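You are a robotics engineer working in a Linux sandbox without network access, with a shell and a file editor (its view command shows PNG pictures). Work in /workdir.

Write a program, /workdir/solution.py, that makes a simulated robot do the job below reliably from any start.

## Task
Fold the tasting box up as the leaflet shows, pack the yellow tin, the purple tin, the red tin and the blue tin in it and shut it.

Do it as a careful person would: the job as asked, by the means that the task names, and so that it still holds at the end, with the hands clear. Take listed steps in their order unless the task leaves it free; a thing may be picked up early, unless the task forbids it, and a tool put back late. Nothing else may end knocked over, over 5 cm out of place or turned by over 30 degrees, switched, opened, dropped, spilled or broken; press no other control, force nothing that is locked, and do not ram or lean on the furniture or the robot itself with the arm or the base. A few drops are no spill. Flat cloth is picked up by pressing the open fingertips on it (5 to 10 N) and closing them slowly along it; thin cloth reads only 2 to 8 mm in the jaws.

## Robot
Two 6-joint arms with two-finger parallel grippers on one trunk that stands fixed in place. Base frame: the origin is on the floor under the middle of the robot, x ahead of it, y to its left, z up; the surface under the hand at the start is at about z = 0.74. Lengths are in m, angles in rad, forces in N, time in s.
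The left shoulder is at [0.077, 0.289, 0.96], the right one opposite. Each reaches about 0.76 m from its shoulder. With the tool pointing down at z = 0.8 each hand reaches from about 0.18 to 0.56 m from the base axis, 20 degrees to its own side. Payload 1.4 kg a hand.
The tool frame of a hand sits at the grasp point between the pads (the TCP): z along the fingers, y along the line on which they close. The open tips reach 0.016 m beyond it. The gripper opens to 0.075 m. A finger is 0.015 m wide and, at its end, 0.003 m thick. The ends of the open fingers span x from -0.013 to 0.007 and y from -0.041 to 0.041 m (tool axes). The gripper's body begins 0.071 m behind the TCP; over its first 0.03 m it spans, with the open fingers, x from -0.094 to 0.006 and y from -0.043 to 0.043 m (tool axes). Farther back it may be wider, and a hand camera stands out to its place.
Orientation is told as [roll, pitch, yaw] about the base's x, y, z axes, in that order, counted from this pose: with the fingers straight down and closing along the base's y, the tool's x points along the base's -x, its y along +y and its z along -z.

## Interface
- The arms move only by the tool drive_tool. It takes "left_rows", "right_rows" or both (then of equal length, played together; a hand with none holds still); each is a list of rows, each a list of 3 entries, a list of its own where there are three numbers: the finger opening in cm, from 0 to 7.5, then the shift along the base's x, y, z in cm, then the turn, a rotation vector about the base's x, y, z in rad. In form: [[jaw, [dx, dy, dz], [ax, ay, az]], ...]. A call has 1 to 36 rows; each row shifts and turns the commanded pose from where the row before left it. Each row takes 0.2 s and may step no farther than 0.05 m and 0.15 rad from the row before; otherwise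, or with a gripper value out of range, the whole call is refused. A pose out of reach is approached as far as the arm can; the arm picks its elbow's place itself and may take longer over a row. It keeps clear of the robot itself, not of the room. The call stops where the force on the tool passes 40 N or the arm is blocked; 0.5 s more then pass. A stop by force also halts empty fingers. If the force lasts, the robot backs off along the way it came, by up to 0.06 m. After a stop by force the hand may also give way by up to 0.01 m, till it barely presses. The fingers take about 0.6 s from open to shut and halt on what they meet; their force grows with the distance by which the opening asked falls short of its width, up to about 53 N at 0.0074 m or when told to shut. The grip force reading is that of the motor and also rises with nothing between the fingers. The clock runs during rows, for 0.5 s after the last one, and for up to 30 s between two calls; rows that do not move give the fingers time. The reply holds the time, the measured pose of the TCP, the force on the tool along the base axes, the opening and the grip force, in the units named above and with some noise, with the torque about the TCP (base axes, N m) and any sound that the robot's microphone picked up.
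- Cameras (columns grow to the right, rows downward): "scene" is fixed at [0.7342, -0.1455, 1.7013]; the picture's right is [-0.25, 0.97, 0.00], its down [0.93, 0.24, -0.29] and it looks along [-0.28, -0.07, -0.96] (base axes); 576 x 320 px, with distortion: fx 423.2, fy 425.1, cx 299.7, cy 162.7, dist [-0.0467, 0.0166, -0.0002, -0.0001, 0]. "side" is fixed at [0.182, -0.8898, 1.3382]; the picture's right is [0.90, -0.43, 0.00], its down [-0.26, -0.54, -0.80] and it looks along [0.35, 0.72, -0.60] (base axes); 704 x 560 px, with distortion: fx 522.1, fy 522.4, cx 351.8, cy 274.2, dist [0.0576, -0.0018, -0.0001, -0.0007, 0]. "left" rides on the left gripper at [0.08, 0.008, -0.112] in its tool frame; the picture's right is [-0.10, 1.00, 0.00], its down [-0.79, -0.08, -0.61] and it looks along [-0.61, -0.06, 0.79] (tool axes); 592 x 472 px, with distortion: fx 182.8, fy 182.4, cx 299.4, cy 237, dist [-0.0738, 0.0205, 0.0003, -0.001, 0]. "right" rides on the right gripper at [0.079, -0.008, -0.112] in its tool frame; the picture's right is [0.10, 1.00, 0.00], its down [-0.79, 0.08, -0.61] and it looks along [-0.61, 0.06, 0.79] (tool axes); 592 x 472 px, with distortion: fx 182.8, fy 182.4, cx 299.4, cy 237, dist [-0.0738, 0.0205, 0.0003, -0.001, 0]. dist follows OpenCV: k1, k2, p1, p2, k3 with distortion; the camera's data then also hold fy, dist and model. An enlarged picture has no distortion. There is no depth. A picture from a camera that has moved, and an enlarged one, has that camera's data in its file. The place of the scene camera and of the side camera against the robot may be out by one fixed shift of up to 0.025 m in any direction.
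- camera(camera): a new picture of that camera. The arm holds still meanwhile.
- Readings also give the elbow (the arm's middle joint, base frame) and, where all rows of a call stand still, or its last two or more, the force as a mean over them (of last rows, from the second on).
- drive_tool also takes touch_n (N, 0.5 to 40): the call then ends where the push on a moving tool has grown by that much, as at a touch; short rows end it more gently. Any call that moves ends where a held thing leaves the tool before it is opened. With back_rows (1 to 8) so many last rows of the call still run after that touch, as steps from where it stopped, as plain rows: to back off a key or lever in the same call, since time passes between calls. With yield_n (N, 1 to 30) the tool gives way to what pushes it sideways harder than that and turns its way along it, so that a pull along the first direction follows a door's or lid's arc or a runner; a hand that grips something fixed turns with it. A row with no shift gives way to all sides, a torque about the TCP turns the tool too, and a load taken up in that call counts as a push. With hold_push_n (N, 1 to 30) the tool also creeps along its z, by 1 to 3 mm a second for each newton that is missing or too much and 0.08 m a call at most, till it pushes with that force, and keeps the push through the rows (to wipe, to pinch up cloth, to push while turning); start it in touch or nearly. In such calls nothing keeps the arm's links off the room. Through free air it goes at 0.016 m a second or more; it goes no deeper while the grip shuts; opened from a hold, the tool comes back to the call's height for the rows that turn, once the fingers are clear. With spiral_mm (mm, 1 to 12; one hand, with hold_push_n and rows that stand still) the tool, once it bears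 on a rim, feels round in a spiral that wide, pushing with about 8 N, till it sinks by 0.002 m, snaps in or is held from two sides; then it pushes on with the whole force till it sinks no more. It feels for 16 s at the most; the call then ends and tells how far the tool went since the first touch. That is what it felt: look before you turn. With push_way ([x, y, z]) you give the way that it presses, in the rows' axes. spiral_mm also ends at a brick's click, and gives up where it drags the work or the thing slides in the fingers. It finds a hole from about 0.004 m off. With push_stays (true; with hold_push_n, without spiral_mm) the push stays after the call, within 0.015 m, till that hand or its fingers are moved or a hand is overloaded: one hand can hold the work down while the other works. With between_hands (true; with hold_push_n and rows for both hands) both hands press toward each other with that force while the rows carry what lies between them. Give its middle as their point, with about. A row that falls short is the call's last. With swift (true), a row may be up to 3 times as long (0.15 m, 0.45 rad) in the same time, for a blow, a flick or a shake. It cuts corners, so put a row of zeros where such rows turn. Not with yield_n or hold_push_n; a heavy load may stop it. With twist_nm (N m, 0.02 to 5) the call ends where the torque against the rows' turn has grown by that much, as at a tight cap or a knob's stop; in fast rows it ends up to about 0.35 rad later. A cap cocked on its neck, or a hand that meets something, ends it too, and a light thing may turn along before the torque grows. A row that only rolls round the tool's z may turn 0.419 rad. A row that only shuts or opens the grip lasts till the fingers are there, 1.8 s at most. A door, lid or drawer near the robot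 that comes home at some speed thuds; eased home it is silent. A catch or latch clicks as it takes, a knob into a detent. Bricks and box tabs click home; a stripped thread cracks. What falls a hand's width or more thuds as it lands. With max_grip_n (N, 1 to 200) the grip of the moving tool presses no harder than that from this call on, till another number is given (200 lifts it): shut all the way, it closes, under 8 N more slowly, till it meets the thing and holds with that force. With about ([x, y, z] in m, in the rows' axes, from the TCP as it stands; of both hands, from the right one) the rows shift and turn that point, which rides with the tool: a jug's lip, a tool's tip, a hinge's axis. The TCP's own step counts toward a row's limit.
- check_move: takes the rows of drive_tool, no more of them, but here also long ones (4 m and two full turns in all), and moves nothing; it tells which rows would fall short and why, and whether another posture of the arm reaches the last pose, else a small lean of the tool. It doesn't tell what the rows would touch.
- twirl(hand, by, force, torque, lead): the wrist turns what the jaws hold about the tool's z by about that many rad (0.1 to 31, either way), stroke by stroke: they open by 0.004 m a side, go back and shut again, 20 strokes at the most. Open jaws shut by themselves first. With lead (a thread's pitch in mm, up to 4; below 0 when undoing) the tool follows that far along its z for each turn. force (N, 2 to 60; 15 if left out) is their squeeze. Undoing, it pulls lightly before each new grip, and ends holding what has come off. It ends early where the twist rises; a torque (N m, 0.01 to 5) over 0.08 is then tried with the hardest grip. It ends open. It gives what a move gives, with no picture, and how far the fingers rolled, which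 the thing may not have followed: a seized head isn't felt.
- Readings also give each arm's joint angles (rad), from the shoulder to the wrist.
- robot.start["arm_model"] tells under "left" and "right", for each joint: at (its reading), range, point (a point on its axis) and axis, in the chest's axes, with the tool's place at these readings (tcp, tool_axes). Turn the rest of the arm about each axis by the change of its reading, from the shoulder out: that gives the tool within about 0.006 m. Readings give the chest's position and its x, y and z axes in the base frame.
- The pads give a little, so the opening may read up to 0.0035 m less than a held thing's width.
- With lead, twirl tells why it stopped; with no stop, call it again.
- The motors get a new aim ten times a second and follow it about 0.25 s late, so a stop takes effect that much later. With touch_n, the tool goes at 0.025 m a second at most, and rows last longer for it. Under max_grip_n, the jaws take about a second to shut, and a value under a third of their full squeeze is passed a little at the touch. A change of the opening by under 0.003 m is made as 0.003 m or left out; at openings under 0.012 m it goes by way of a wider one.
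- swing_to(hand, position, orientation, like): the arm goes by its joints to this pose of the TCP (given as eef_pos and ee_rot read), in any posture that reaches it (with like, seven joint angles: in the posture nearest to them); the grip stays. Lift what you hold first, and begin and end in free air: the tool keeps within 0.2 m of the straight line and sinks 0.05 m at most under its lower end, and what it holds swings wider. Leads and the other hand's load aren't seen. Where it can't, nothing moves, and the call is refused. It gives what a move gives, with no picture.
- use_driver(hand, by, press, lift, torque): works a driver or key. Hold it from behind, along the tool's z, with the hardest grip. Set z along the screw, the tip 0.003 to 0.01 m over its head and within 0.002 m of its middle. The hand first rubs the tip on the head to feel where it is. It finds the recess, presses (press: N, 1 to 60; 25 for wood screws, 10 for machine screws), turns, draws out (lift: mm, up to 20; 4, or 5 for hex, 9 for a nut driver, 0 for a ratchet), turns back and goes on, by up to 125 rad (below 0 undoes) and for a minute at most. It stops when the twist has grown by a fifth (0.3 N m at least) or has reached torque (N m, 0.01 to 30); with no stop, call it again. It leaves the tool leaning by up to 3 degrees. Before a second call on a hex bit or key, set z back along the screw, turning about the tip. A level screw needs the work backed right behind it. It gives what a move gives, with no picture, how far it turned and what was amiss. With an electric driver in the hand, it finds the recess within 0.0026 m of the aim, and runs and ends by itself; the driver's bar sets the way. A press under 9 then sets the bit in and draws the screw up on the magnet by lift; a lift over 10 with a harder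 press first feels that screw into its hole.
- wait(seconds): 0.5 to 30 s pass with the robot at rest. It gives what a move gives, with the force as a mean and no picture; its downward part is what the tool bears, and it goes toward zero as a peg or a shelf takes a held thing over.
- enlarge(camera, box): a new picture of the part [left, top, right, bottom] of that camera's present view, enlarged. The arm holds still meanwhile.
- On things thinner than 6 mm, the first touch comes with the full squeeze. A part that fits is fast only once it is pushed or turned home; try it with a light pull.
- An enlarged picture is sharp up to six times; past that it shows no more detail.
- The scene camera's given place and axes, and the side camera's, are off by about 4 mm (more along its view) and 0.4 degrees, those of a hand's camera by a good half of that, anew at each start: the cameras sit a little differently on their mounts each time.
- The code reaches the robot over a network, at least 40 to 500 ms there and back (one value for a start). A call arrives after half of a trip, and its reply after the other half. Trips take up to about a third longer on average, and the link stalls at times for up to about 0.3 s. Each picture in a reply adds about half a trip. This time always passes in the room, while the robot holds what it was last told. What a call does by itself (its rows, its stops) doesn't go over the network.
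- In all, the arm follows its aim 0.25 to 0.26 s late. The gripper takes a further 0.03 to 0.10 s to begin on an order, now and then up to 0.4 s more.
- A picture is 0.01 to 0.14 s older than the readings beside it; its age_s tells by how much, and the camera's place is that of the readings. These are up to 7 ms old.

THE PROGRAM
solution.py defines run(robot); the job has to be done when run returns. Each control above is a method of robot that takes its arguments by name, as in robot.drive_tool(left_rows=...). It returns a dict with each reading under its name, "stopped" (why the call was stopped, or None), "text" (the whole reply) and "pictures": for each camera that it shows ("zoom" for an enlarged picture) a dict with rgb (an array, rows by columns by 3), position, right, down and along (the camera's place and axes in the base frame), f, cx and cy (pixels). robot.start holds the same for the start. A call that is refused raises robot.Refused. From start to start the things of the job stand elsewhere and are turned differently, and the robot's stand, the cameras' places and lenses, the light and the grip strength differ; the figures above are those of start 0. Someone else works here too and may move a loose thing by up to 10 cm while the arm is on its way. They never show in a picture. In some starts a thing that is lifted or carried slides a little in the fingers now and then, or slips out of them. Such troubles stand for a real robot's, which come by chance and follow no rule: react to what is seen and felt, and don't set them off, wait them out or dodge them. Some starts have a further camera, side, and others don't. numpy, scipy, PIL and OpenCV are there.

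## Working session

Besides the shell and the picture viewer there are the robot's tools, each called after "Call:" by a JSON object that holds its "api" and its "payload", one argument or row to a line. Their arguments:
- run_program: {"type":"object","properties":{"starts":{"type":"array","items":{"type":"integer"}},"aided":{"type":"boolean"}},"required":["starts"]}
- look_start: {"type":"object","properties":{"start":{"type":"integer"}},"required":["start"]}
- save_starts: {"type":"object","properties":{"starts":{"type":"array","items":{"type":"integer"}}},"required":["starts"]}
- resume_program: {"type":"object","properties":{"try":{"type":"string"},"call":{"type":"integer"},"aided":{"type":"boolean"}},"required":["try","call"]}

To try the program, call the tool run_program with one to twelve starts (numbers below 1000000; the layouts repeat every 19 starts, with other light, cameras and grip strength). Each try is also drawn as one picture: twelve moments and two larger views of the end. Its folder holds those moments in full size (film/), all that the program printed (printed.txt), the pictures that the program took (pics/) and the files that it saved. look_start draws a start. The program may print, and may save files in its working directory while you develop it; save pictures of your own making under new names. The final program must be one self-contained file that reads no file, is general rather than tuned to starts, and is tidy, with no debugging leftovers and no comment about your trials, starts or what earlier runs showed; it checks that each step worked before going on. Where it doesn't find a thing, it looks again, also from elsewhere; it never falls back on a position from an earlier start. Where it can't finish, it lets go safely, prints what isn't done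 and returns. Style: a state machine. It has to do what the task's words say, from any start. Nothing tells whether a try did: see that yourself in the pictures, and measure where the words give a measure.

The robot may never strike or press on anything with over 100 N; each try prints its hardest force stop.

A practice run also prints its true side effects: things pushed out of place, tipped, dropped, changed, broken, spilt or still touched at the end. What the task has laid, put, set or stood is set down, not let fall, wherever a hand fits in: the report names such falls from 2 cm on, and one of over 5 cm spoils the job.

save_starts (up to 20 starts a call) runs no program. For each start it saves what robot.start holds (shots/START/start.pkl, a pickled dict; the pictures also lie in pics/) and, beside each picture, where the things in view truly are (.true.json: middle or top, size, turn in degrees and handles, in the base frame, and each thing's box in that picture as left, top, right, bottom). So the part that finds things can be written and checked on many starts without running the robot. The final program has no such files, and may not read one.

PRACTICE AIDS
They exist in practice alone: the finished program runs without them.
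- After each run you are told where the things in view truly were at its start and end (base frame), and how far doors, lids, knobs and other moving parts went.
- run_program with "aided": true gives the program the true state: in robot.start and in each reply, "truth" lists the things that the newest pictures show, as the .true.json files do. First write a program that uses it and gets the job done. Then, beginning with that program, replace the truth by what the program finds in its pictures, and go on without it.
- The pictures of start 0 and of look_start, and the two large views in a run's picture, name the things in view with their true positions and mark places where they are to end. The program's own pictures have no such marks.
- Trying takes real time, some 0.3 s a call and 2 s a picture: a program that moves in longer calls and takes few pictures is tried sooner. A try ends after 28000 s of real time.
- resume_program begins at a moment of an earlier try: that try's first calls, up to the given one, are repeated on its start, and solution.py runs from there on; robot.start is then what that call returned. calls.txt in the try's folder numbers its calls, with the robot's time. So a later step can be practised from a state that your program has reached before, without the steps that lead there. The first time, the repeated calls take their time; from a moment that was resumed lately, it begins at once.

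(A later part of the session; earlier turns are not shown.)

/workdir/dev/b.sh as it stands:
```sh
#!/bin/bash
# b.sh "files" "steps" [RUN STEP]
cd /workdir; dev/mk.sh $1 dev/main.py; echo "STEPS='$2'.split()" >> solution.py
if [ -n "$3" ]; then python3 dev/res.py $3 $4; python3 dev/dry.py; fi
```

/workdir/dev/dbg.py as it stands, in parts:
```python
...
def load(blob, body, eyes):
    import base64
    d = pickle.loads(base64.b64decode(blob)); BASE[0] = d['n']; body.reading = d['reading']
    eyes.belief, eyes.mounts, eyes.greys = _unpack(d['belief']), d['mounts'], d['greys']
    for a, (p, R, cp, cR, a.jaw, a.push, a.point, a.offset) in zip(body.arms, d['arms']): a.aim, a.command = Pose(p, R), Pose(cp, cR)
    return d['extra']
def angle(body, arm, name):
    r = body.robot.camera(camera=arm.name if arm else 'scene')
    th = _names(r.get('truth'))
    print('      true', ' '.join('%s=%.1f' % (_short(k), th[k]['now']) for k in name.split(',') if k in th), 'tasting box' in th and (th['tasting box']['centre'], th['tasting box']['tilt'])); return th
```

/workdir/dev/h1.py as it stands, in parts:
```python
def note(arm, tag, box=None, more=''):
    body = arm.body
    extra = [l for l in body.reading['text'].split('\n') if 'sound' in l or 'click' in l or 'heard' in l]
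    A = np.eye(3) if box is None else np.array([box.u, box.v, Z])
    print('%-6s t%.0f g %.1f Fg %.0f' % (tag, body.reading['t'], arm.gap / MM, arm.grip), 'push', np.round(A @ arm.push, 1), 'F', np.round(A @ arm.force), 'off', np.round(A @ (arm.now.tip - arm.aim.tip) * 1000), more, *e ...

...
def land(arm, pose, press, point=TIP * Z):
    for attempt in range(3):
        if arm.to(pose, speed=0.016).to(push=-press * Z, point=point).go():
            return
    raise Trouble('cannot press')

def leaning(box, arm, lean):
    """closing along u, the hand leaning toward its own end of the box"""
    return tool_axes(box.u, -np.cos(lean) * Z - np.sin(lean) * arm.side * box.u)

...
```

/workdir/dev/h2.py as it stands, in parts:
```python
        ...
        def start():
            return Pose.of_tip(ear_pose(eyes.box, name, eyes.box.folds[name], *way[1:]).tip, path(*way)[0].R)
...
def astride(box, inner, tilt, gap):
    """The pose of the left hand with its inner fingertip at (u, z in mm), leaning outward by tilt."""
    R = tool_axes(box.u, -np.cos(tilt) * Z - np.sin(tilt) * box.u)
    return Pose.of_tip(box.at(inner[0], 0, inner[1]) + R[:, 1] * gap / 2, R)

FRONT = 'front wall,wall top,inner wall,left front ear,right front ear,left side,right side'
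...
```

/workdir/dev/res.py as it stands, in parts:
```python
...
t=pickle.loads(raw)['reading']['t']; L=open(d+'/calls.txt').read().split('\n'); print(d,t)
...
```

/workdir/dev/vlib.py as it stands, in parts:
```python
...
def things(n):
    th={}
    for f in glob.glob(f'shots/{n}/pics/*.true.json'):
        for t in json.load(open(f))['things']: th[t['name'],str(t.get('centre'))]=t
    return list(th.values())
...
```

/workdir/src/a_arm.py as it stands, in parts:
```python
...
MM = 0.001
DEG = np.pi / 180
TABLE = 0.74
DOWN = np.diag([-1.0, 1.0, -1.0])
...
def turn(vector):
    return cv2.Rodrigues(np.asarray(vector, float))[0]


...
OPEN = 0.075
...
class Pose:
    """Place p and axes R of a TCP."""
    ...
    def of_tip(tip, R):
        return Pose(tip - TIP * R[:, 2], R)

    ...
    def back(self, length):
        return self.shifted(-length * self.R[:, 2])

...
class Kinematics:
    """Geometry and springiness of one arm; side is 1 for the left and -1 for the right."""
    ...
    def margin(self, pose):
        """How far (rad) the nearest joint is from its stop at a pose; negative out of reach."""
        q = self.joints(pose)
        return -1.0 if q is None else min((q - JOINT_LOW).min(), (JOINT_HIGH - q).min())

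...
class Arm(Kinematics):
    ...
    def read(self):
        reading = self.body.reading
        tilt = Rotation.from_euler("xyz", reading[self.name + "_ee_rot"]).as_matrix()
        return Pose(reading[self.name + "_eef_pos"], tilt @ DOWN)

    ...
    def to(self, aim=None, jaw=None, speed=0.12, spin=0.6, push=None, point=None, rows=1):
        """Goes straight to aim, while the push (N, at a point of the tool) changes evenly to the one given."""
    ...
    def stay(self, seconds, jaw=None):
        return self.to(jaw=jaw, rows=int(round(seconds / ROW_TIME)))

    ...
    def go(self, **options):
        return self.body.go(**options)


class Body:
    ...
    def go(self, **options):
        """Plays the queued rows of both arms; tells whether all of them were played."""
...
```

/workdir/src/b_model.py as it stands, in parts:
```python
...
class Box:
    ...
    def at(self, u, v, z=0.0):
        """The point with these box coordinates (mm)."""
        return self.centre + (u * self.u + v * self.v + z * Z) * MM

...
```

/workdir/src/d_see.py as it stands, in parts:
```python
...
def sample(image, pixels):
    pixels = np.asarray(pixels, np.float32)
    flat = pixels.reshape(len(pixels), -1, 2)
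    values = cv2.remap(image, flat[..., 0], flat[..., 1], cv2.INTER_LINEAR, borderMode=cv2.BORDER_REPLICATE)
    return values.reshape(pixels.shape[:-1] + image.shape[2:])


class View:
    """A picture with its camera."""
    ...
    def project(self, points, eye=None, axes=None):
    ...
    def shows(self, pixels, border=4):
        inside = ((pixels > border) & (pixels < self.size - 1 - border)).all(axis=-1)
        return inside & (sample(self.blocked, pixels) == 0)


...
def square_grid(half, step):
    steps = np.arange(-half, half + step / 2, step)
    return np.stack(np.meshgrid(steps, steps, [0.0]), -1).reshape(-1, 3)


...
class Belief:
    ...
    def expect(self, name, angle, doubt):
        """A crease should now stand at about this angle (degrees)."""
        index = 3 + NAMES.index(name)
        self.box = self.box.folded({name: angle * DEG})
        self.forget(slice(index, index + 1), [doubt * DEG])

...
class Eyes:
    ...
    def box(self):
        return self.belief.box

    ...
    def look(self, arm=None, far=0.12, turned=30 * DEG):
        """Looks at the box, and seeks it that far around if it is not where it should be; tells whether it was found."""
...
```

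```bash
cd /workdir && cat > dev/h3.py <<'EOF'
def tipz(L, box):
    p = L.now; t = p.tip - p.R[:, 1] * L.gap / 2 - box.centre
    return 'inner %.0f %.0f' % (t @ box.u / MM, t[2] / MM)
def front(body, eyes):
    L, R = body.arms; box = eyes.box
    for inner, tilt, gap, push in [((66, 89), 55, 50, (-2, -0.5)), ((43, 68), 42, 56, (-3, -3)), ((39, 53), 24, 52, (-3, -5)), ((42, 38), 8, 47, (-2, -6)), ((52, 25), 0, 36, (0, -5)), ((61, 21), 0, 22, (0, -4))]:
        L.to(astride(box, inner, tilt * DEG, gap * MM), jaw=gap * MM, push=push[0] * box.u + push[1] * Z, speed=0.04, spin=0.35)
    L.go(); note(L, 'sweep', box, tipz(L, box)); angle(body, L, FRONT)
    for grip, push in [(7, 3), (12, 3), (12, 15), (20, 25)]:
        L.to(astride(box, (72, 21), 0, 10 * MM), jaw=0, push=-push * Z, rows=8).go(max_grip_n=grip); note(L, 'shut', box, tipz(L, box))
        angle(body, L, FRONT)
    L.to(push=0).to(jaw=0.03, rows=4).go(max_grip_n=200); note(L, 'open', box)
    L.to(L.aim.back(0.05)).to(Pose.of_tip(box.at(130, 0, 110), leaning(box, L, 15 * DEG))).go()
    for n in FRONT.split(','): eyes.belief.expect(n, 90, 3)
    eyes.look(L); angle(body, L, FRONT)
EOF
dev/b.sh "dev/h1.py dev/h2.py dev/h3.py" "begin place lift_sides side1 side2 ears1 ears2 lift_inner sweep front" 041 sweep | tail -2
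```

```text
dry: calls 7 pics 7 t 317
```

Call:
{"api": "resume_program", "payload": {
  "try": "041_start7",
  "call": 131,
  "aided": true
}}

```text
start 7: the program ran to its end; ended at 323 s after 14 calls; force stops 0; side effects: tasting box is still touched; picture: runs/043_start7/film.png
truly, at the start (base frame, m): tasting box middle [0.398, -0.071, 0.741], turned 160.0 degrees; tin middle [0.63, 0.222, 0.756], turned 114.0 degrees; tasting box inside top [0.397, -0.072, 0.743], turned 160.0 degrees; tin middle [0.432, 0.213, 0.756], turned -101.0 degrees; tin middle [0.398, 0.382, 0.756], turned 32.0 degrees; tin middle [0.54, 0.317, 0.756], turned -172.0 degrees; tasting box right side middle [0.297, -0.034, 0.741], turned to -0.0 degrees (shut 90.0, open 0.0); tasting box right back ear middle [0.261, -0.134, 0.741], turned to 0.0 degrees (shut 90.0, open 0.0); tasting box right front ear middle [0.334, 0.067, 0.741], turned to -0.0 degrees (shut 90.0, open 0.0); tasting box back wall middle [0.361, -0.171, 0.741], turned to -0.0 degrees (shut 90.0, open 0.0); tasting box front wall middle [0.434, 0.03, 0.741], turned to -0.0 degrees (shut 90.0, open 0.0); tasting box right lid wing middle [0.235, -0.237, 0.741], turned to 0.0 degrees (shut 90.0, open 0.0); tasting box wall top middle [0.444, 0.056, 0.741], turned to -0.0 degrees (shut 90.0, open 0.0); tasting box inner wall middle [0.453, 0.083, 0.741], turned to -0.0 degrees (shut 90.0, open 0.0); tasting box lid middle [0.327, -0.267, 0.741], turned to -0.0 degrees (shut 90.0, open 0.0); tasting box left side middle [0.498, -0.107, 0.741], turned to -0.0 degrees (shut 90.0, open 0.0)
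truly, at the end (base frame, m): tasting box middle [0.364, -0.078, 0.741], turned 174.0 degrees; tin middle [0.63, 0.222, 0.756], turned 114.0 degrees; tasting box inside top [0.363, -0.079, 0.743], turned 174.0 degrees; tin middle [0.432, 0.213, 0.756], turned -101.0 degrees; tin middle [0.398, 0.382, 0.756], turned 32.0 degrees; tin middle [0.54, 0.317, 0.756], turned -172.0 degrees; tasting box right back ear middle [0.302, -0.153, 0.766], turned to 84.4 degrees (shut 90.0, open 0.0); tasting box right side middle [0.283, -0.069, 0.767], turned to 90.3 degrees (shut 90.0, open 0.0); tasting box inner wall middle [0.373, 0.013, 0.802], turned to 36.2 degrees (shut 90.0, open 0.0); tasting box back wall middle [0.353, -0.184, 0.742], turned to 0.0 degrees (shut 90.0, open 0.0); tasting box wall top middle [0.375, 0.033, 0.784], turned to 56.5 degrees (shut 90.0, open 0.0); tasting box left back ear middle [0.409, -0.163, 0.766], turned to 85.0 degrees (shut 90.0, open 0.0); tasting box left side middle [0.445, -0.086, 0.767], turned to 90.1 degrees (shut 90.0, open 0.0); tasting box front wall middle [0.374, 0.019, 0.761], turned to 51.5 degrees (shut 90.0, open 0.0); tasting box right front ear middle [0.32, 0.007, 0.766], turned to 87.6 degrees (shut 90.0, open 0.0); tasting box left front ear middle [0.424, -0.004, 0.766], turned to 87.4 degrees (shut 90.0, open 0.0)
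truly, parts that move: tasting box right side turns from 90 (shut) to 0 (open) degrees: -0 at the start, -0 to 90.3 on the way, 90.3 at the end; tasting box right back ear turns from 90 (shut) to 0 (open) degrees: 0 at the start, 0 to 84.4 on the way, 84.4 at the end; tasting box right front ear turns from 90 (shut) to 0 (open) degrees: -0 at the start, -0 to 91.5 on the way, 87.6 at the end; tasting box back wall turns from 90 (shut) to 0 (open) degrees: -0 at the start, -0 to -0 on the way, 0 at the end; tasting box front wall turns from 90 (shut) to 0 (open) degrees: -0 at the start, -0 to 90.2 on the way, 51.5 at the end; tasting box right lid wing turns from 90 (shut) to 0 (open) degrees: 0 at the start, 0 to 0 on the way, 0 at the end; tasting box wall top turns from 90 (shut) to 0 (open) degrees: -0 at the start, -0 to 97.7 on the way, 56.5 at the end; tasting box inner wall turns from 90 (shut) to 0 (open) degrees: -0 at the start, -0 to 61.5 on the way, 36.2 at the end
sweep  t305 g 22.4 Fg 3 push [ 0.  0. -4.] F [1. 0. 6.] off [-1. -1.  7.] inner 59 28
      true fw=90.2 wt=97.5 iw=54.0 lfe=91.3 rfe=91.3 ls=90.3 rs=90.3 ([0.364, -0.077, 0.741], 0)
shut   t308 g 20.5 Fg 4 push [ 0.  0. -3.] F [-0. -0.  4.] off [-4. -2.  6.] inner 63 27
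      true fw=90.1 wt=97.7 iw=58.4 lfe=89.7 rfe=89.7 ls=90.3 rs=90.3 ([0.364, -0.077, 0.741], 0)
shut   t311 g 19.4 Fg 10 push [ 0.  0. -3.] F [1. 1. 5.] off [-3. -2.  6.] inner 64 27
      true fw=89.9 wt=97.0 iw=60.7 lfe=89.6 rfe=89.6 ls=90.3 rs=90.3 ([0.364, -0.077, 0.741], 0)
shut   t314 g 19.4 Fg 9 push [  0.   0. -15.] F [ 3.  3. 15.] off [-4. -1.  4.] inner 63 26
      true fw=89.9 wt=97.0 iw=60.7 lfe=89.6 rfe=89.6 ls=90.3 rs=90.3 ([0.364, -0.077, 0.741], 0)
shut   t316 g 18.9 Fg 19 push [  0.   0. -25.] F [ 3.  2. 25.] off [-3. -2.  4.] inner 65 25
      true fw=89.7 wt=96.7 iw=61.5 lfe=89.6 rfe=89.6 ls=90.3 rs=90.3 ([0.364, -0.077, 0.741], 0)
open   t319 g 29.7 Fg 0 push [0. 0. 0.] F [ 0. -0.  2.] off [-6. -1.  6.] 
  look25 l q0.75 0.360 -0.058 84 err -4 20 -0 tilt 0 fw=84~1/52 wt=90~3/56 iw=90~3/36
      true fw=51.5 wt=56.5 iw=36.2 lfe=87.4 rfe=87.6 ls=90.1 rs=90.3 ([0.364, -0.078, 0.741], 0)
SAVED front t321.2
```

```bash
cd /workdir && cat > dev/h3.py <<'EOF'
def tipz(L, box):
    p = L.now; t = p.tip - p.R[:, 1] * L.gap / 2 - box.centre
    return 'inner %.0f %.0f' % (t @ box.u / MM, t[2] / MM)
def front(body, eyes):
    L, R = body.arms; box = eyes.box
    for inner, tilt, gap, push in [((66, 89), 55, 50, (-2, -0.5)), ((43, 68), 42, 56, (-3, -3)), ((39, 53), 24, 52, (-3, -5)), ((42, 38), 8, 47, (-2, -6)), ((52, 23), 0, 36, (0, -6))]:
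        L.to(astride(box, inner, tilt * DEG, gap * MM), jaw=gap * MM, push=push[0] * box.u + push[1] * Z, speed=0.04, spin=0.35)
    L.stay(0.6).go(); note(L, 'sweep', box, tipz(L, box)); angle(body, L, FRONT)
    for inner, tilt, gap, push in [((59, 19), 0, 26, (0, -3)), ((62, 18), 0, 21, (0, 0)), ((66, 18), -1, 17, (0, 2))]:
        L.to(astride(box, inner, tilt * DEG, max(gap, 10) * MM), jaw=gap * MM, push=push[0] * box.u + push[1] * Z, rows=5).go(); note(L, 'shut', box, tipz(L, box))
        angle(body, L, FRONT)
    for grip, push in [(7, 0), (12, 0), (20, 0), (12, 15), (12, 25)]:
        L.to(astride(box, (72, 18), 0, 10 * MM), jaw=0, push=-push * Z, rows=8).go(max_grip_n=grip); note(L, 'shut', box, tipz(L, box))
        angle(body, L, FRONT)
    L.to(push=0).to(jaw=0.03, rows=4).go(max_grip_n=200); note(L, 'open', box)
    L.to(L.aim.back(0.05)).to(Pose.of_tip(box.at(130, 0, 110), leaning(box, L, 15 * DEG))).go()
    for n in FRONT.split(','): eyes.belief.expect(n, 90, 3)
    eyes.look(L); angle(body, L, FRONT)
EOF
dev/b.sh "dev/h1.py dev/h2.py dev/h3.py" "begin place lift_sides side1 side2 ears1 ears2 lift_inner sweep front" 041 sweep | tail -2
```

```text
dry: calls 11 pics 11 t 324
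```

Call:
{"api": "resume_program", "payload": {
  "try": "041_start7",
  "call": 131,
  "aided": true
}}

```text
start 7: the program ran to its end; ended at 333 s after 22 calls; force stops 0; side effects: tasting box is still touched; picture: runs/044_start7/film.png
truly, at the start (base frame, m): tasting box middle [0.398, -0.071, 0.741], turned 160.0 degrees; tin middle [0.63, 0.222, 0.756], turned 114.0 degrees; tasting box inside top [0.397, -0.072, 0.743], turned 160.0 degrees; tin middle [0.432, 0.213, 0.756], turned -101.0 degrees; tin middle [0.398, 0.382, 0.756], turned 32.0 degrees; tin middle [0.54, 0.317, 0.756], turned -172.0 degrees; tasting box right side middle [0.297, -0.034, 0.741], turned to -0.0 degrees (shut 90.0, open 0.0); tasting box right back ear middle [0.261, -0.134, 0.741], turned to 0.0 degrees (shut 90.0, open 0.0); tasting box right front ear middle [0.334, 0.067, 0.741], turned to -0.0 degrees (shut 90.0, open 0.0); tasting box back wall middle [0.361, -0.171, 0.741], turned to -0.0 degrees (shut 90.0, open 0.0); tasting box front wall middle [0.434, 0.03, 0.741], turned to -0.0 degrees (shut 90.0, open 0.0); tasting box right lid wing middle [0.235, -0.237, 0.741], turned to 0.0 degrees (shut 90.0, open 0.0); tasting box wall top middle [0.444, 0.056, 0.741], turned to -0.0 degrees (shut 90.0, open 0.0); tasting box inner wall middle [0.453, 0.083, 0.741], turned to -0.0 degrees (shut 90.0, open 0.0); tasting box lid middle [0.327, -0.267, 0.741], turned to -0.0 degrees (shut 90.0, open 0.0); tasting box left side middle [0.498, -0.107, 0.741], turned to -0.0 degrees (shut 90.0, open 0.0)
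truly, at the end (base frame, m): tasting box middle [0.363, -0.082, 0.741], turned 174.0 degrees; tin middle [0.63, 0.222, 0.756], turned 114.0 degrees; tasting box inside top [0.363, -0.083, 0.743], turned 174.0 degrees; tin middle [0.432, 0.213, 0.756], turned -101.0 degrees; tin middle [0.398, 0.382, 0.756], turned 32.0 degrees; tin middle [0.54, 0.317, 0.756], turned -172.0 degrees; tasting box right back ear middle [0.301, -0.157, 0.766], turned to 84.2 degrees (shut 90.0, open 0.0); tasting box right side middle [0.282, -0.073, 0.767], turned to 90.1 degrees (shut 90.0, open 0.0); tasting box back wall middle [0.351, -0.188, 0.741], turned to -0.0 degrees (shut 90.0, open 0.0); tasting box left back ear middle [0.407, -0.168, 0.766], turned to 84.8 degrees (shut 90.0, open 0.0); tasting box wall top middle [0.371, -0.004, 0.792], turned to 74.5 degrees (shut 90.0, open 0.0); tasting box left side middle [0.444, -0.09, 0.767], turned to 90.0 degrees (shut 90.0, open 0.0); tasting box inner wall middle [0.371, -0.007, 0.769], turned to 104.4 degrees (shut 90.0, open 0.0); tasting box front wall middle [0.371, 0.0, 0.767], turned to 89.7 degrees (shut 90.0, open 0.0); tasting box left front ear middle [0.423, -0.009, 0.767], turned to 89.6 degrees (shut 90.0, open 0.0); tasting box lid middle [0.341, -0.289, 0.741], turned to 0.0 degrees (shut 90.0, open 0.0)
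truly, parts that move: tasting box right side turns from 90 (shut) to 0 (open) degrees: -0 at the start, -0 to 90.1 on the way, 90.1 at the end; tasting box right back ear turns from 90 (shut) to 0 (open) degrees: 0 at the start, 0 to 84.4 on the way, 84.2 at the end; tasting box right front ear turns from 90 (shut) to 0 (open) degrees: -0 at the start, -0 to 90.4 on the way, 89.6 at the end; tasting box back wall turns from 90 (shut) to 0 (open) degrees: -0 at the start, -0.1 to 0.1 on the way, -0 at the end; tasting box front wall turns from 90 (shut) to 0 (open) degrees: -0 at the start, -0 to 90 on the way, 89.7 at the end; tasting box right lid wing turns from 90 (shut) to 0 (open) degrees: 0 at the start, 0 to 0 on the way, 0 at the end; tasting box wall top turns from 90 (shut) to 0 (open) degrees: -0 at the start, -0 to 97.1 on the way, 74.5 at the end; tasting box inner wall turns from 90 (shut) to 0 (open) degrees: -0 at the start, -0 to 109.9 on the way, 104.4 at the end
sweep  t306 g 35.9 Fg 1 push [ 0.  0. -6.] F [0. 0. 4.] off [-5. -1. -4.] inner 47 19
      true fw=89.1 wt=97.0 iw=45.3 lfe=90.2 rfe=90.3 ls=90.1 rs=90.1 ([0.364, -0.077, 0.741], 0)
shut   t308 g 26.2 Fg 1 push [ 0.  0. -3.] F [ 0. -0.  2.] off [-2. -1. -1.] inner 57 18
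      true fw=89.2 wt=97.1 iw=57.9 lfe=89.6 rfe=89.6 ls=90.1 rs=90.1 ([0.364, -0.077, 0.741], 0)
STOP t310 stopped in row 5 (left hand): the held thing left the tool; the commanded pose is now the measured one ['stopped in row 5 (left hand): the held thing left the tool; the commanded pose is now the measured one']
shut   t310 g 21.3 Fg 2 push [0. 0. 0.] F [ 0. -0.  0.] off [0. 0. 0.] inner 62 19
      true fw=88.4 wt=79.5 iw=83.3 lfe=89.5 rfe=89.5 ls=90.1 rs=90.1 ([0.364, -0.077, 0.742], 0)
shut   t313 g 15.9 Fg 3 push [0. 0. 2.] F [0. 0. 1.] off [-1. -1.  4.] inner 65 22
      true fw=89.0 wt=75.7 iw=94.2 lfe=89.6 rfe=89.6 ls=90.1 rs=90.1 ([0.363, -0.08, 0.742], 0)
shut   t316 g 12.2 Fg 7 push [0. 0. 0.] F [-1.  0.  1.] off [-2. -2.  4.] inner 68 22
      true fw=89.5 wt=70.3 iw=104.4 lfe=89.6 rfe=89.6 ls=90.0 rs=90.1 ([0.363, -0.081, 0.741], 0)
shut   t318 g 10.0 Fg 8 push [0. 0. 0.] F [-1. -0.  2.] off [-2. -2.  4.] inner 70 22
      true fw=89.9 wt=69.5 iw=108.8 lfe=89.6 rfe=89.6 ls=90.0 rs=90.1 ([0.363, -0.082, 0.741], 0)
shut   t321 g 8.6 Fg 27 push [0. 0. 0.] F [-0. -0.  0.] off [-2. -1.  4.] inner 71 22
      true fw=90.0 wt=70.2 iw=109.9 lfe=89.6 rfe=89.6 ls=90.0 rs=90.1 ([0.363, -0.082, 0.742], 0)
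shut   t324 g 8.6 Fg 27 push [  0.   0. -15.] F [ 1.  4. 14.] off [-2. -1.  2.] inner 70 20
      true fw=90.0 wt=70.4 iw=109.7 lfe=89.6 rfe=89.6 ls=90.0 rs=90.1 ([0.363, -0.082, 0.742], 0)
shut   t327 g 8.9 Fg 27 push [  0.   0. -25.] F [-1. -1. 26.] off [-2.  1.  1.] inner 71 19
      true fw=89.9 wt=72.1 iw=108.1 lfe=89.6 rfe=89.6 ls=90.0 rs=90.1 ([0.363, -0.082, 0.742], 0)
open   t330 g 29.7 Fg 0 push [0. 0. 0.] F [-0.  1.  0.] off [-2. -1.  4.] 
  look25 l q0.88 0.357 -0.078 84 err -6 4 -0 tilt 0 fw=81~1/90 wt=90~3/74 iw=90~3/104
      true fw=89.7 wt=74.5 iw=104.4 lfe=89.6 rfe=89.6 ls=90.0 rs=90.1 ([0.363, -0.082, 0.741], 0)
SAVED front t331.7
```

```bash
cd /workdir && cat >> dev/h3.py <<'EOF'
def home(body, eyes):
    L, R = body.arms; box = eyes.box
    L.to(astride(box, (73, 70), 0, 0), jaw=0).to(astride(box, (73, 60), 0, 0), speed=0.05).go(max_grip_n=10)
    land(L, astride(box, (73, 54), 0, 0), 4); note(L, 'top', box, tipz(L, box)); angle(body, L, FRONT)
    for push in (10, 16, 22, 28, 34):
        L.to(push=-push * Z, rows=3).stay(0.4).go(); note(L, 'top', box, tipz(L, box)); print(body.reading['text'].split('\n')[-1][:100]); angle(body, L, FRONT)
    L.to(push=0).to(L.aim.back(0.03)).to(Pose.of_tip(box.at(130, 0, 110), leaning(box, L, 15 * DEG)), jaw=OPEN).go(max_grip_n=200)
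    for n in FRONT.split(','): eyes.belief.expect(n, 90, 1)
    eyes.look(L); angle(body, L, FRONT)
EOF
dev/b.sh "dev/h1.py dev/h2.py dev/h3.py" "begin place lift_sides side1 side2 ears1 ears2 lift_inner sweep front home" 044 front | cut -c1-150 | (head -5; tail -1)
```

```text
/workdir/runs/044_start7 331.7
151 331.7 s drive_tool
152 331.9 s camera
153 332.4 s camera
top    t334 g 3.0 Fg 10 push [ 0.  0. -4.] F [-0. -2. -1.] off [-0.  0.  0.] inner 71 54
```

Call:
{"api": "resume_program", "payload": {
  "try": "044_start7",
  "call": 153,
  "aided": true
}}

```text
start 7: the program ran to its end; ended at 350 s after 16 calls; force stops 0; side effects: tasting box is still touched; picture: runs/045_start7/film.png
truly, at the start (base frame, m): tasting box middle [0.398, -0.071, 0.741], turned 160.0 degrees; tin middle [0.63, 0.222, 0.756], turned 114.0 degrees; tasting box inside top [0.397, -0.072, 0.743], turned 160.0 degrees; tin middle [0.432, 0.213, 0.756], turned -101.0 degrees; tin middle [0.398, 0.382, 0.756], turned 32.0 degrees; tin middle [0.54, 0.317, 0.756], turned -172.0 degrees; tasting box right side middle [0.297, -0.034, 0.741], turned to -0.0 degrees (shut 90.0, open 0.0); tasting box right back ear middle [0.261, -0.134, 0.741], turned to 0.0 degrees (shut 90.0, open 0.0); tasting box right front ear middle [0.334, 0.067, 0.741], turned to -0.0 degrees (shut 90.0, open 0.0); tasting box back wall middle [0.361, -0.171, 0.741], turned to -0.0 degrees (shut 90.0, open 0.0); tasting box front wall middle [0.434, 0.03, 0.741], turned to -0.0 degrees (shut 90.0, open 0.0); tasting box right lid wing middle [0.235, -0.237, 0.741], turned to 0.0 degrees (shut 90.0, open 0.0); tasting box wall top middle [0.444, 0.056, 0.741], turned to -0.0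 degrees (shut 90.0, open 0.0); tasting box inner wall middle [0.453, 0.083, 0.741], turned to -0.0 degrees (shut 90.0, open 0.0); tasting box lid middle [0.327, -0.267, 0.741], turned to -0.0 degrees (shut 90.0, open 0.0); tasting box left side middle [0.498, -0.107, 0.741], turned to -0.0 degrees (shut 90.0, open 0.0)
truly, at the end (base frame, m): tasting box middle [0.363, -0.082, 0.741], turned 174.0 degrees; tin middle [0.63, 0.222, 0.756], turned 114.0 degrees; tasting box inside top [0.363, -0.083, 0.743], turned 174.0 degrees; tin middle [0.432, 0.213, 0.756], turned -101.0 degrees; tin middle [0.398, 0.382, 0.756], turned 32.0 degrees; tin middle [0.54, 0.317, 0.756], turned -172.0 degrees; tasting box right back ear middle [0.301, -0.157, 0.766], turned to 84.2 degrees (shut 90.0, open 0.0); tasting box right side middle [0.282, -0.073, 0.767], turned to 90.1 degrees (shut 90.0, open 0.0); tasting box back wall middle [0.351, -0.188, 0.741], turned to 0.0 degrees (shut 90.0, open 0.0); tasting box left back ear middle [0.407, -0.168, 0.766], turned to 84.8 degrees (shut 90.0, open 0.0); tasting box wall top middle [0.371, -0.004, 0.791], turned to 93.4 degrees (shut 90.0, open 0.0); tasting box left side middle [0.444, -0.09, 0.767], turned to 90.0 degrees (shut 90.0, open 0.0); tasting box inner wall middle [0.371, -0.007, 0.766], turned to 85.8 degrees (shut 90.0, open 0.0); tasting box front wall middle [0.371, 0.0, 0.767], turned to 89.5 degrees (shut 90.0, open 0.0); tasting box left front ear middle [0.423, -0.009, 0.767], turned to 89.6 degrees (shut 90.0, open 0.0); tasting box lid middle [0.341, -0.289, 0.741], turned to -0.0 degrees (shut 90.0, open 0.0)
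truly, parts that move: tasting box right side turns from 90 (shut) to 0 (open) degrees: -0 at the start, -0 to 90.1 on the way, 90.1 at the end; tasting box right back ear turns from 90 (shut) to 0 (open) degrees: 0 at the start, 0 to 84.4 on the way, 84.2 at the end; tasting box right front ear turns from 90 (shut) to 0 (open) degrees: -0 at the start, -0 to 90.4 on the way, 89.6 at the end; tasting box back wall turns from 90 (shut) to 0 (open) degrees: -0 at the start, -0.1 to 0.1 on the way, 0 at the end; tasting box front wall turns from 90 (shut) to 0 (open) degrees: -0 at the start, -0 to 90 on the way, 89.5 at the end; tasting box right lid wing turns from 90 (shut) to 0 (open) degrees: 0 at the start, 0 to 0 on the way, 0 at the end; tasting box wall top turns from 90 (shut) to 0 (open) degrees: -0 at the start, -0 to 97.1 on the way, 93.4 at the end; tasting box inner wall turns from 90 (shut) to 0 (open) degrees: -0 at the start, -0 to 109.9 on the way, 85.8 at the end
top    t336 g 0.0 Fg 0 push [ 0.  0. -4.] F [1. 2. 3.] off [ 0.  1. -1.] inner 73 53 heard: click, click
      true fw=89.5 wt=80.5 iw=98.6 lfe=89.6 rfe=89.6 ls=90.0 rs=90.1 ([0.363, -0.082, 0.741], 0)
top    t338 g 0.0 Fg 0 push [  0.   0. -10.] F [ 1.  1. 10.] off [ 0.  1. -2.] inner 73 52
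chest axes: [[1.0, 0.0, 0.0001], [0.0, 1.0, 0.0], [-0.0001, 0.0, 1.0]]
      true fw=89.5 wt=80.7 iw=98.3 lfe=89.6 rfe=89.6 ls=90.0 rs=90.1 ([0.363, -0.082, 0.741], 0)
top    t340 g 0.0 Fg 0 push [  0.   0. -16.] F [-0.  0. 14.] off [ 0.  1. -2.] inner 73 52
chest axes: [[1.0, 0.0, 0.0002], [0.0, 1.0, 0.0], [-0.0002, 0.0, 1.0]]
      true fw=89.5 wt=84.0 iw=95.1 lfe=89.6 rfe=89.6 ls=90.0 rs=90.1 ([0.363, -0.082, 0.741], 0)
top    t342 g 0.0 Fg 0 push [  0.   0. -22.] F [-0. -0. 20.] off [-0.  1. -4.] inner 73 50
chest axes: [[1.0, 0.0, 0.0003], [0.0, 1.0, 0.0], [-0.0003, 0.0, 1.0]]
      true fw=89.5 wt=95.0 iw=85.5 lfe=89.6 rfe=89.6 ls=90.0 rs=90.1 ([0.363, -0.082, 0.741], 0)
top    t344 g 0.0 Fg 0 push [  0.   0. -28.] F [-1. -0. 27.] off [ 0.  3. -5.] inner 73 49
chest axes: [[1.0, 0.0, 0.0003], [0.0, 1.0, 0.0], [-0.0003, 0.0, 1.0]]
      true fw=89.5 wt=95.0 iw=85.5 lfe=89.6 rfe=89.6 ls=90.0 rs=90.1 ([0.363, -0.082, 0.741], 0)
top    t346 g 0.0 Fg 0 push [  0.   0. -34.] F [ 0.  1. 30.] off [ 2.  5. -9.] inner 75 45
chest axes: [[1.0, 0.0, 0.0004], [0.0, 1.0, 0.0], [-0.0004, 0.0, 1.0]]
      true fw=89.5 wt=95.0 iw=85.5 lfe=89.6 rfe=89.6 ls=90.0 rs=90.1 ([0.363, -0.082, 0.741], 0)
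  look26 l q0.90 0.357 -0.078 84 err -6 4 -0 tilt 0 iw=90~1/86
      true fw=89.5 wt=93.4 iw=85.8 lfe=89.6 rfe=89.6 ls=90.0 rs=90.1 ([0.363, -0.082, 0.741], 0)
SAVED home t349.2
```

```bash
cd /workdir && cat dev/vlib.py | head -45 && ls shots/0 shots/0/pics && python3 - <<'EOF'
import json,glob,cv2,numpy as np
rows=[]
for s in range(19):
    f=glob.glob(f'/workdir/shots/{s}/**/*scene*.true.json',recursive=True)[0]
    T=json.load(open(f)); T=T if isinstance(T,list) else T.get('things',T)
    im=cv2.imread(f.replace('.true.json','.png')); tins=[t for t in T if t['name']=='tin']
    if s==0: print(tins[0]); print([t for t in T if 'leaf' in t['name']])
    print(s,[tuple(np.round(t['centre'][:2],2)) for t in tins].__repr__().replace('np.float64','').replace('(','').replace(')','').replace(' ',''), im.shape)
    r=[]
    for t in tins:
        b=[v for k,v in t.items() if 'box' in k][0]; cx,cy=int((b[0]+b[2])/2),int((b[1]+b[3])/2)
        p=cv2.copyMakeBorder(im,30,30,30,30,0)[cy+12:cy+48,cx+12:cx+48]; r.append(cv2.resize(p,(72,72),interpolation=cv2.INTER_CUBIC))
    while len(r)<4: r.append(np.zeros((72,72,3),np.uint8))
    rows.append(np.hstack(r))
rows.append(rows[0]*0)
cv2.imwrite('/workdir/dev/m.png',np.vstack([np.hstack(rows[i:i+4]) for i in range(0,20,4)]))
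EOF
```

```text
import sys, json, glob, pickle, time
exec(''.join(open('/workdir/src/'+f).read() for f in('a_arm.py','b_model.py','d_see.py')))
np.set_printoptions(precision=3, suppress=True, linewidth=170)
def things(n):
    th={}
    for f in glob.glob(f'shots/{n}/pics/*.true.json'):
        for t in json.load(open(f))['things']: th[t['name'],str(t.get('centre'))]=t
    return list(th.values())
def exact_box(T):
    th={t['name'].replace('tasting box ','').replace('lid wing','wing').replace('lid flap','tuck'):t for t in T}
    b=th['tasting box']; box=Box(b['centre'][0],b['centre'][1],(b['yaw']-90)*DEG,{k:t['now']*DEG for k,t in th.items() if 'now' in t})
    loc={'right side':(0,106.5),'left side':(0,-106.5),'front wall':(106.5,0),'back wall':(-106.5,0),'lid':(-208,0),'wall top':(135,0)}
    def res(x):
        B=box.place(*x); r=[(B.centre[:2]-b['centre'][:2])/0.0003,[(x[2]-box.yaw)/(0.3*DEG)]]
        r+=[(B.point(k,*p)[:2]-th[k]['centre'][:2])/0.0003 for k,p in loc.items() if k in th]
        return np.concatenate(r)
    return box.place(*least_squares(res,[*box.centre[:2],box.yaw],x_scale=0.01).x)
def draw(view,S=2):
    im=cv2.resize(np.clip(view.rgb,0,255).astype(np.uint8)[:,:,::-1],None,fx=S,fy=S,interpolation=cv2.INTER_CUBIC).copy()
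    bl=cv2.resize(view.blocked,None,fx=S,fy=S,interpolation=cv2.INTER_NEAREST); cs,_=cv2.findContours(bl,cv2.RETR_LIST,cv2.CHAIN_APPROX_NONE); cv2.drawContours(im,cs,-1,(255,120,0),1)
    if DEBUG:
        rims,off,tr,found,_=DEBUG
        for p,f,o in zip(rims.pixels,found,rims.outline):
            cv2.circle(im,tuple(np.round(((p+0.5)*S-0.5)*16).astype(int)),16,((0,255,0) if o else (255,255,0)) if f else ((0,0,255) if o else (255,0,255)),-1,cv2.LINE_AA,4)
    return im
def tile(ims,cols,path='dev/m.png',w=None):
    if w: ims=[cv2.resize(i,(w,int(i.shape[0]*w/i.shape[1])),interpolation=cv2.INTER_AREA) for i in ims]
    H=max(i.shape[0] for i in ims); W=max(i.shape[1] for i in ims)
    ims=[np.pad(i,((0,H-i.shape[0]),(0,W-i.shape[1]),(0,0))) for i in ims]; ims+=[ims[0]*0]*(-len(ims)%cols)
    cv2.imwrite(path,np.vstack([np.hstack(ims[i:i+cols]) for i in range(0,len(ims),cols)]))
def readpose(d,h): return Pose(d[h+'_eef_pos'],Rotation.from_euler('xyz',d[h+'_ee_rot']).as_matrix()@DOWN)
KIN={'left':Kinematics(1),'right':Kinematics(-1)}
def table_grey(view,box):
    a=np.linspace(0,2*np.pi,200); P=np.array([box.at(-60+300*np.cos(t),170*np.sin(t)) for t in a]); px=view.project(P); c=sample(view.rgb,px)[view.shows(px)]
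    return np.percentile(c[:,0]/c[:,2],30)
class Stub:
    def __init__(s,d): s.start=d
def set_reading(body,d):
    body.reading=d
    for a in body.arms: a.give_up()
shots/0:
pics
start.pkl

shots/0/pics:
000_left.json
000_left.png
000_left.true.json
000_right.json
000_right.png
000_right.true.json
000_scene.json
000_scene.png
000_scene.true.json
000_side.json
000_side.png
000_side.true.json
{'name': 'tin', 'centre': [0.377, 0.12, 0.756], 'size': [0.048, 0.048, 0.033], 'yaw': 32.0, 'tilt': 0, 'foot_top_z': [0.74, 0.773], 'box': [432, 146, 457, 170]}
[]
0 [0.38,0.12,0.65,0.1,0.29,0.17,0.55,-0.0] (320, 576, 3)
1 [0.44,0.04,0.28,0.09,0.32,0.16,0.48,0.14] (320, 576, 3)
2 [0.2,0.2,0.38,0.15,0.49,0.13,0.19,0.3] (320, 576, 3)
3 [0.44,0.16,0.35,0.24,0.22,0.16,0.23,0.28] (320, 576, 3)
4 [0.36,0.29,0.38,0.22,0.57,0.1,0.48,0.17] (320, 576, 3)
5 [0.27,0.26,0.34,0.16,0.35,0.29,0.39,0.06] (320, 576, 3)
6 [0.42,0.18,0.6,0.09,0.54,0.25,0.45,0.1] (320, 576, 3)
7 [0.63,0.22,0.43,0.21,0.4,0.38,0.54,0.32] (320, 576, 3)
8 [0.38,0.09,0.37,0.2,0.47,0.05,0.58,0.05] (320, 576, 3)Traceback (most recent call last):
  File "<stdin>", line 11, in <module>
IndexError: list index out of range
```

View /workdir/dev/m.png

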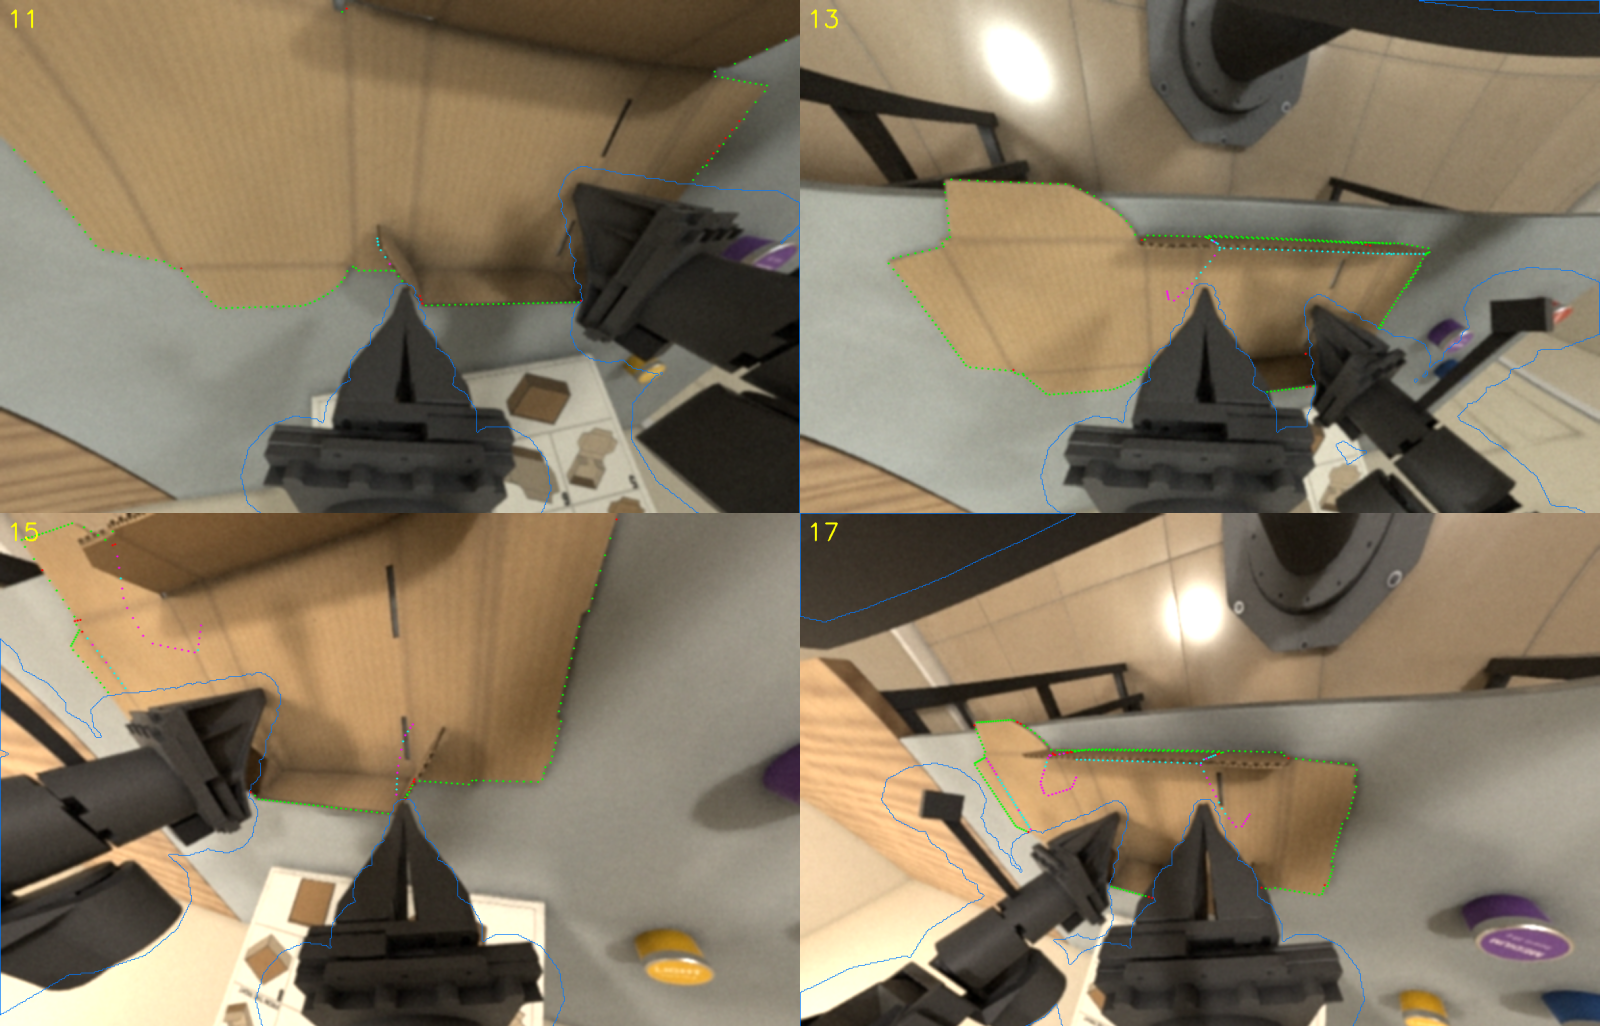

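```bash
cd /workdir && python3 - <<'EOF'
import json,glob,cv2,numpy as np
rows=[]
for s in range(19):
    f=f'/workdir/shots/{s}/pics/000_scene.true.json'
    T=json.load(open(f))['things']
    im=cv2.imread(f.replace('.true.json','.png')); tins=[t for t in T if t['name']=='tin']
    if s>8: print(s,' '.join('%.2f,%.2f'%tuple(t['centre'][:2]) for t in tins), [ (t['size'],t.keys()) for t in tins if 'box' not in t or t['size']!=[0.048,0.048,0.033]])
    r=[]
    for t in tins:
        if 'box' not in t: continue
        b=t['box']; cx,cy=int((b[0]+b[2])/2),int((b[1]+b[3])/2)
        p=cv2.copyMakeBorder(im,30,30,30,30,0)[cy+12:cy+48,cx+12:cx+48]; r.append(cv2.resize(p,(72,72),interpolation=cv2.INTER_CUBIC))
    while len(r)<4: r.append(np.zeros((72,72,3),np.uint8))
    rows.append(np.hstack(r))
rows.append(rows[0]*0)
cv2.imwrite('/workdir/dev/m.png',np.vstack([np.hstack(rows[i:i+4]) for i in range(0,20,4)]))
exec(open('/workdir/src/a_arm.py').read())
K=Kinematics(1)
for lean in (0,10,20,30,40,50):
    R=turn(-lean*DEG*Y)@DOWN
    print(lean,[max([d for d in np.arange(0.2,0.8,0.005) if K.margin(Pose.of_tip(np.array([0.06+d,0.3,0.74+z]),R))>0.06]).round(3) for z in (0.012,0.075,0.13)])
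EOF
```

```text
9 0.26,0.03 0.34,0.04 0.52,0.00 0.44,0.04 []
10 0.55,-0.02 0.40,0.10 0.48,0.22 0.44,0.01 [([0.048, 0.048, 0.033], dict_keys(['name', 'centre', 'size', 'yaw', 'tilt', 'foot_top_z']))]
11 0.30,0.36 0.37,0.32 0.58,0.21 0.44,0.39 []
12 0.34,0.32 0.38,0.21 0.61,0.31 0.52,0.34 []
13 0.48,0.15 0.47,0.27 0.36,0.29 0.30,0.14 [([0.048, 0.048, 0.033], dict_keys(['name', 'centre', 'size', 'yaw', 'tilt', 'foot_top_z']))]
14 0.24,0.18 0.34,0.19 0.45,0.30 0.49,0.20 []
15 0.32,0.05 0.41,0.11 0.42,0.22 0.44,-0.00 []
16 0.43,0.08 0.20,0.24 0.45,0.34 0.41,0.24 []
17 0.41,0.28 0.39,0.05 0.49,0.13 0.60,0.10 [([0.048, 0.048, 0.033], dict_keys(['name', 'centre', 'size', 'yaw', 'tilt', 'foot_top_z']))]
18 0.39,0.38 0.55,0.27 0.27,0.30 0.37,0.11 []
0 [np.float64(0.485), np.float64(0.475), np.float64(0.455)]
10 [np.float64(0.53), np.float64(0.515), np.float64(0.5)]
20 [np.float64(0.575), np.float64(0.565), np.float64(0.55)]
30 [np.float64(0.62), np.float64(0.61), np.float64(0.595)]
40 [np.float64(0.66), np.float64(0.655), np.float64(0.64)]
50 [np.float64(0.695), np.float64(0.695), np.float64(0.685)]
```

View /workdir/dev/m.png

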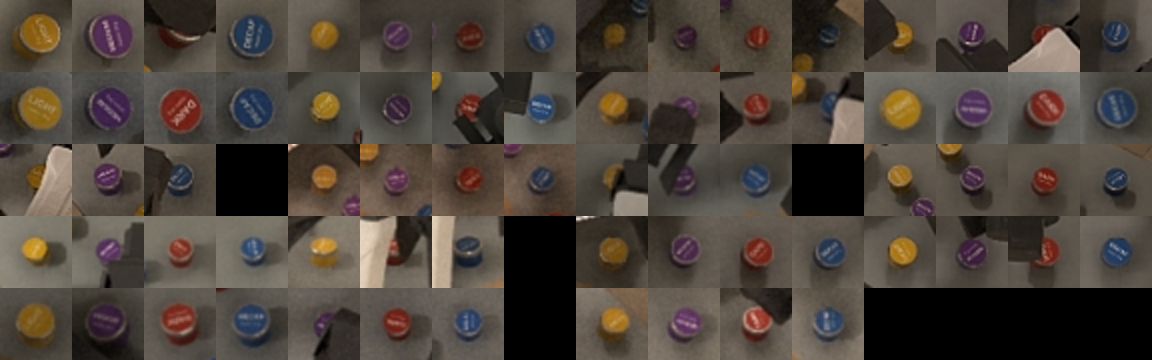

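```bash
cd /workdir && cat > dev/t1.py <<'EOF'
exec(open('/workdir/dev/vlib.py').read())
C={}
for s in range(19):
    st=pickle.load(open(f'shots/{s}/start.pkl','rb'))
    for cam in ('scene','left'):
        v=View(st['pictures'][cam]); T=json.load(open(f'shots/{s}/pics/000_{cam}.true.json'))['things']
        px=v.project(square_grid(0.3,0.01)*[0.55,1,0]+[0.42,-0.05,TABLE]); c=sample(v.rgb,px)[v.shows(px)]+1
        c=c[c.mean(1)>0.6*np.median(c.mean(1))]
        k=c[:,0]/c[:,2]; g=np.median(c[(k>np.percentile(k,5))&(k<np.percentile(k,25))],axis=0)
        hsv=cv2.cvtColor((v.rgb/g*0.3).astype(np.float32),cv2.COLOR_RGB2HSV)
        for t in T:
            if t['name']=='tin' and 'box' in t or t['name']=='tasting box':
                b=t.get('box')
                if not b: continue
                p=hsv[max(0,b[1]):b[3]+1,max(0,b[0]):b[2]+1].reshape(-1,3); p=p[p[:,2]>0.08]
                if len(p)<30: continue
                p=p[p[:,1]>np.percentile(p[:,1],55)]; h=(p[:,0]+40)%360-40; m=np.median(h)
                n='card' if t['name']!='tin' else 'red' if m<20 else 'yellow' if m<100 else 'blue' if m<240 else 'purple'
                C.setdefault((n,cam),[]).append(np.r_[np.percentile(h,[15,50,85]),np.percentile(p[:,1],[10,50,97]),np.median(p[:,2])])
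for k,a in sorted(C.items()):
    a=np.array(a); print(k,len(a)); print('  ',np.percentile(a,5,axis=0).round(2)); print('  ',np.percentile(a,50,axis=0).round(2)); print('  ',np.percentile(a,95,axis=0).round(2))
EOF
python3 dev/t1.py
```

```text
('blue', 'left') 18
   [188.83 218.72 220.37   0.23   0.41   0.57   0.18]
   [218.65 219.69 221.15   0.36   0.47   0.64   0.27]
   [219.38 220.63 222.58   0.41   0.59   0.69   0.32]
('blue', 'scene') 19
   [216.24 217.12 218.31   0.27   0.39   0.55   0.16]
   [218.21 219.07 220.78   0.35   0.48   0.62   0.27]
   [218.93 220.37 223.47   0.46   0.56   0.67   0.33]
('card', 'left') 19
   [30.18 31.04 31.65  0.37  0.38  0.39  0.17]
   [30.74 31.31 32.15  0.38  0.39  0.41  0.32]
   [31.4  32.4  33.27  0.41  0.46  0.52  0.44]
('card', 'scene') 19
   [29.79 30.95 31.53  0.35  0.37  0.39  0.23]
   [30.46 31.27 32.06  0.38  0.39  0.41  0.34]
   [31.24 32.08 33.78  0.42  0.43  0.48  0.4 ]
('purple', 'left') 19
   [272.5  277.12 279.56   0.25   0.35   0.46   0.17]
   [275.46 279.45 282.61   0.3    0.4    0.52   0.24]
   [287.09 292.53 300.93   0.33   0.48   0.58   0.31]
('purple', 'scene') 18
   [275.25 277.28 278.86   0.19   0.31   0.43   0.16]
   [277.62 280.04 283.13   0.28   0.37   0.49   0.24]
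   [286.12 290.4  296.45   0.34   0.47   0.55   0.29]
('red', 'left') 19
   [4.12 6.2  7.61 0.29 0.45 0.67 0.14]
   [5.82 7.03 8.29 0.48 0.6  0.73 0.29]
   [ 7.9   9.58 12.03  0.59  0.75  0.86  0.38]
('red', 'scene') 17
   [4.1  5.04 7.07 0.32 0.48 0.64 0.15]
   [6.66 7.59 9.17 0.46 0.58 0.73 0.28]
   [ 8.85 11.03 16.09  0.51  0.63  0.79  0.36]
('yellow', 'left') 18
   [38.12 39.3  40.52  0.54  0.64  0.81  0.28]
   [40.03 41.09 41.97  0.61  0.74  0.87  0.38]
   [42.4  43.06 43.47  0.72  0.85  0.97  0.45]
('yellow', 'scene') 18
   [36.8  39.32 40.37  0.46  0.56  0.67  0.28]
   [39.89 41.07 41.71  0.57  0.68  0.82  0.38]
   [41.25 42.2  42.71  0.62  0.74  0.87  0.44]
```

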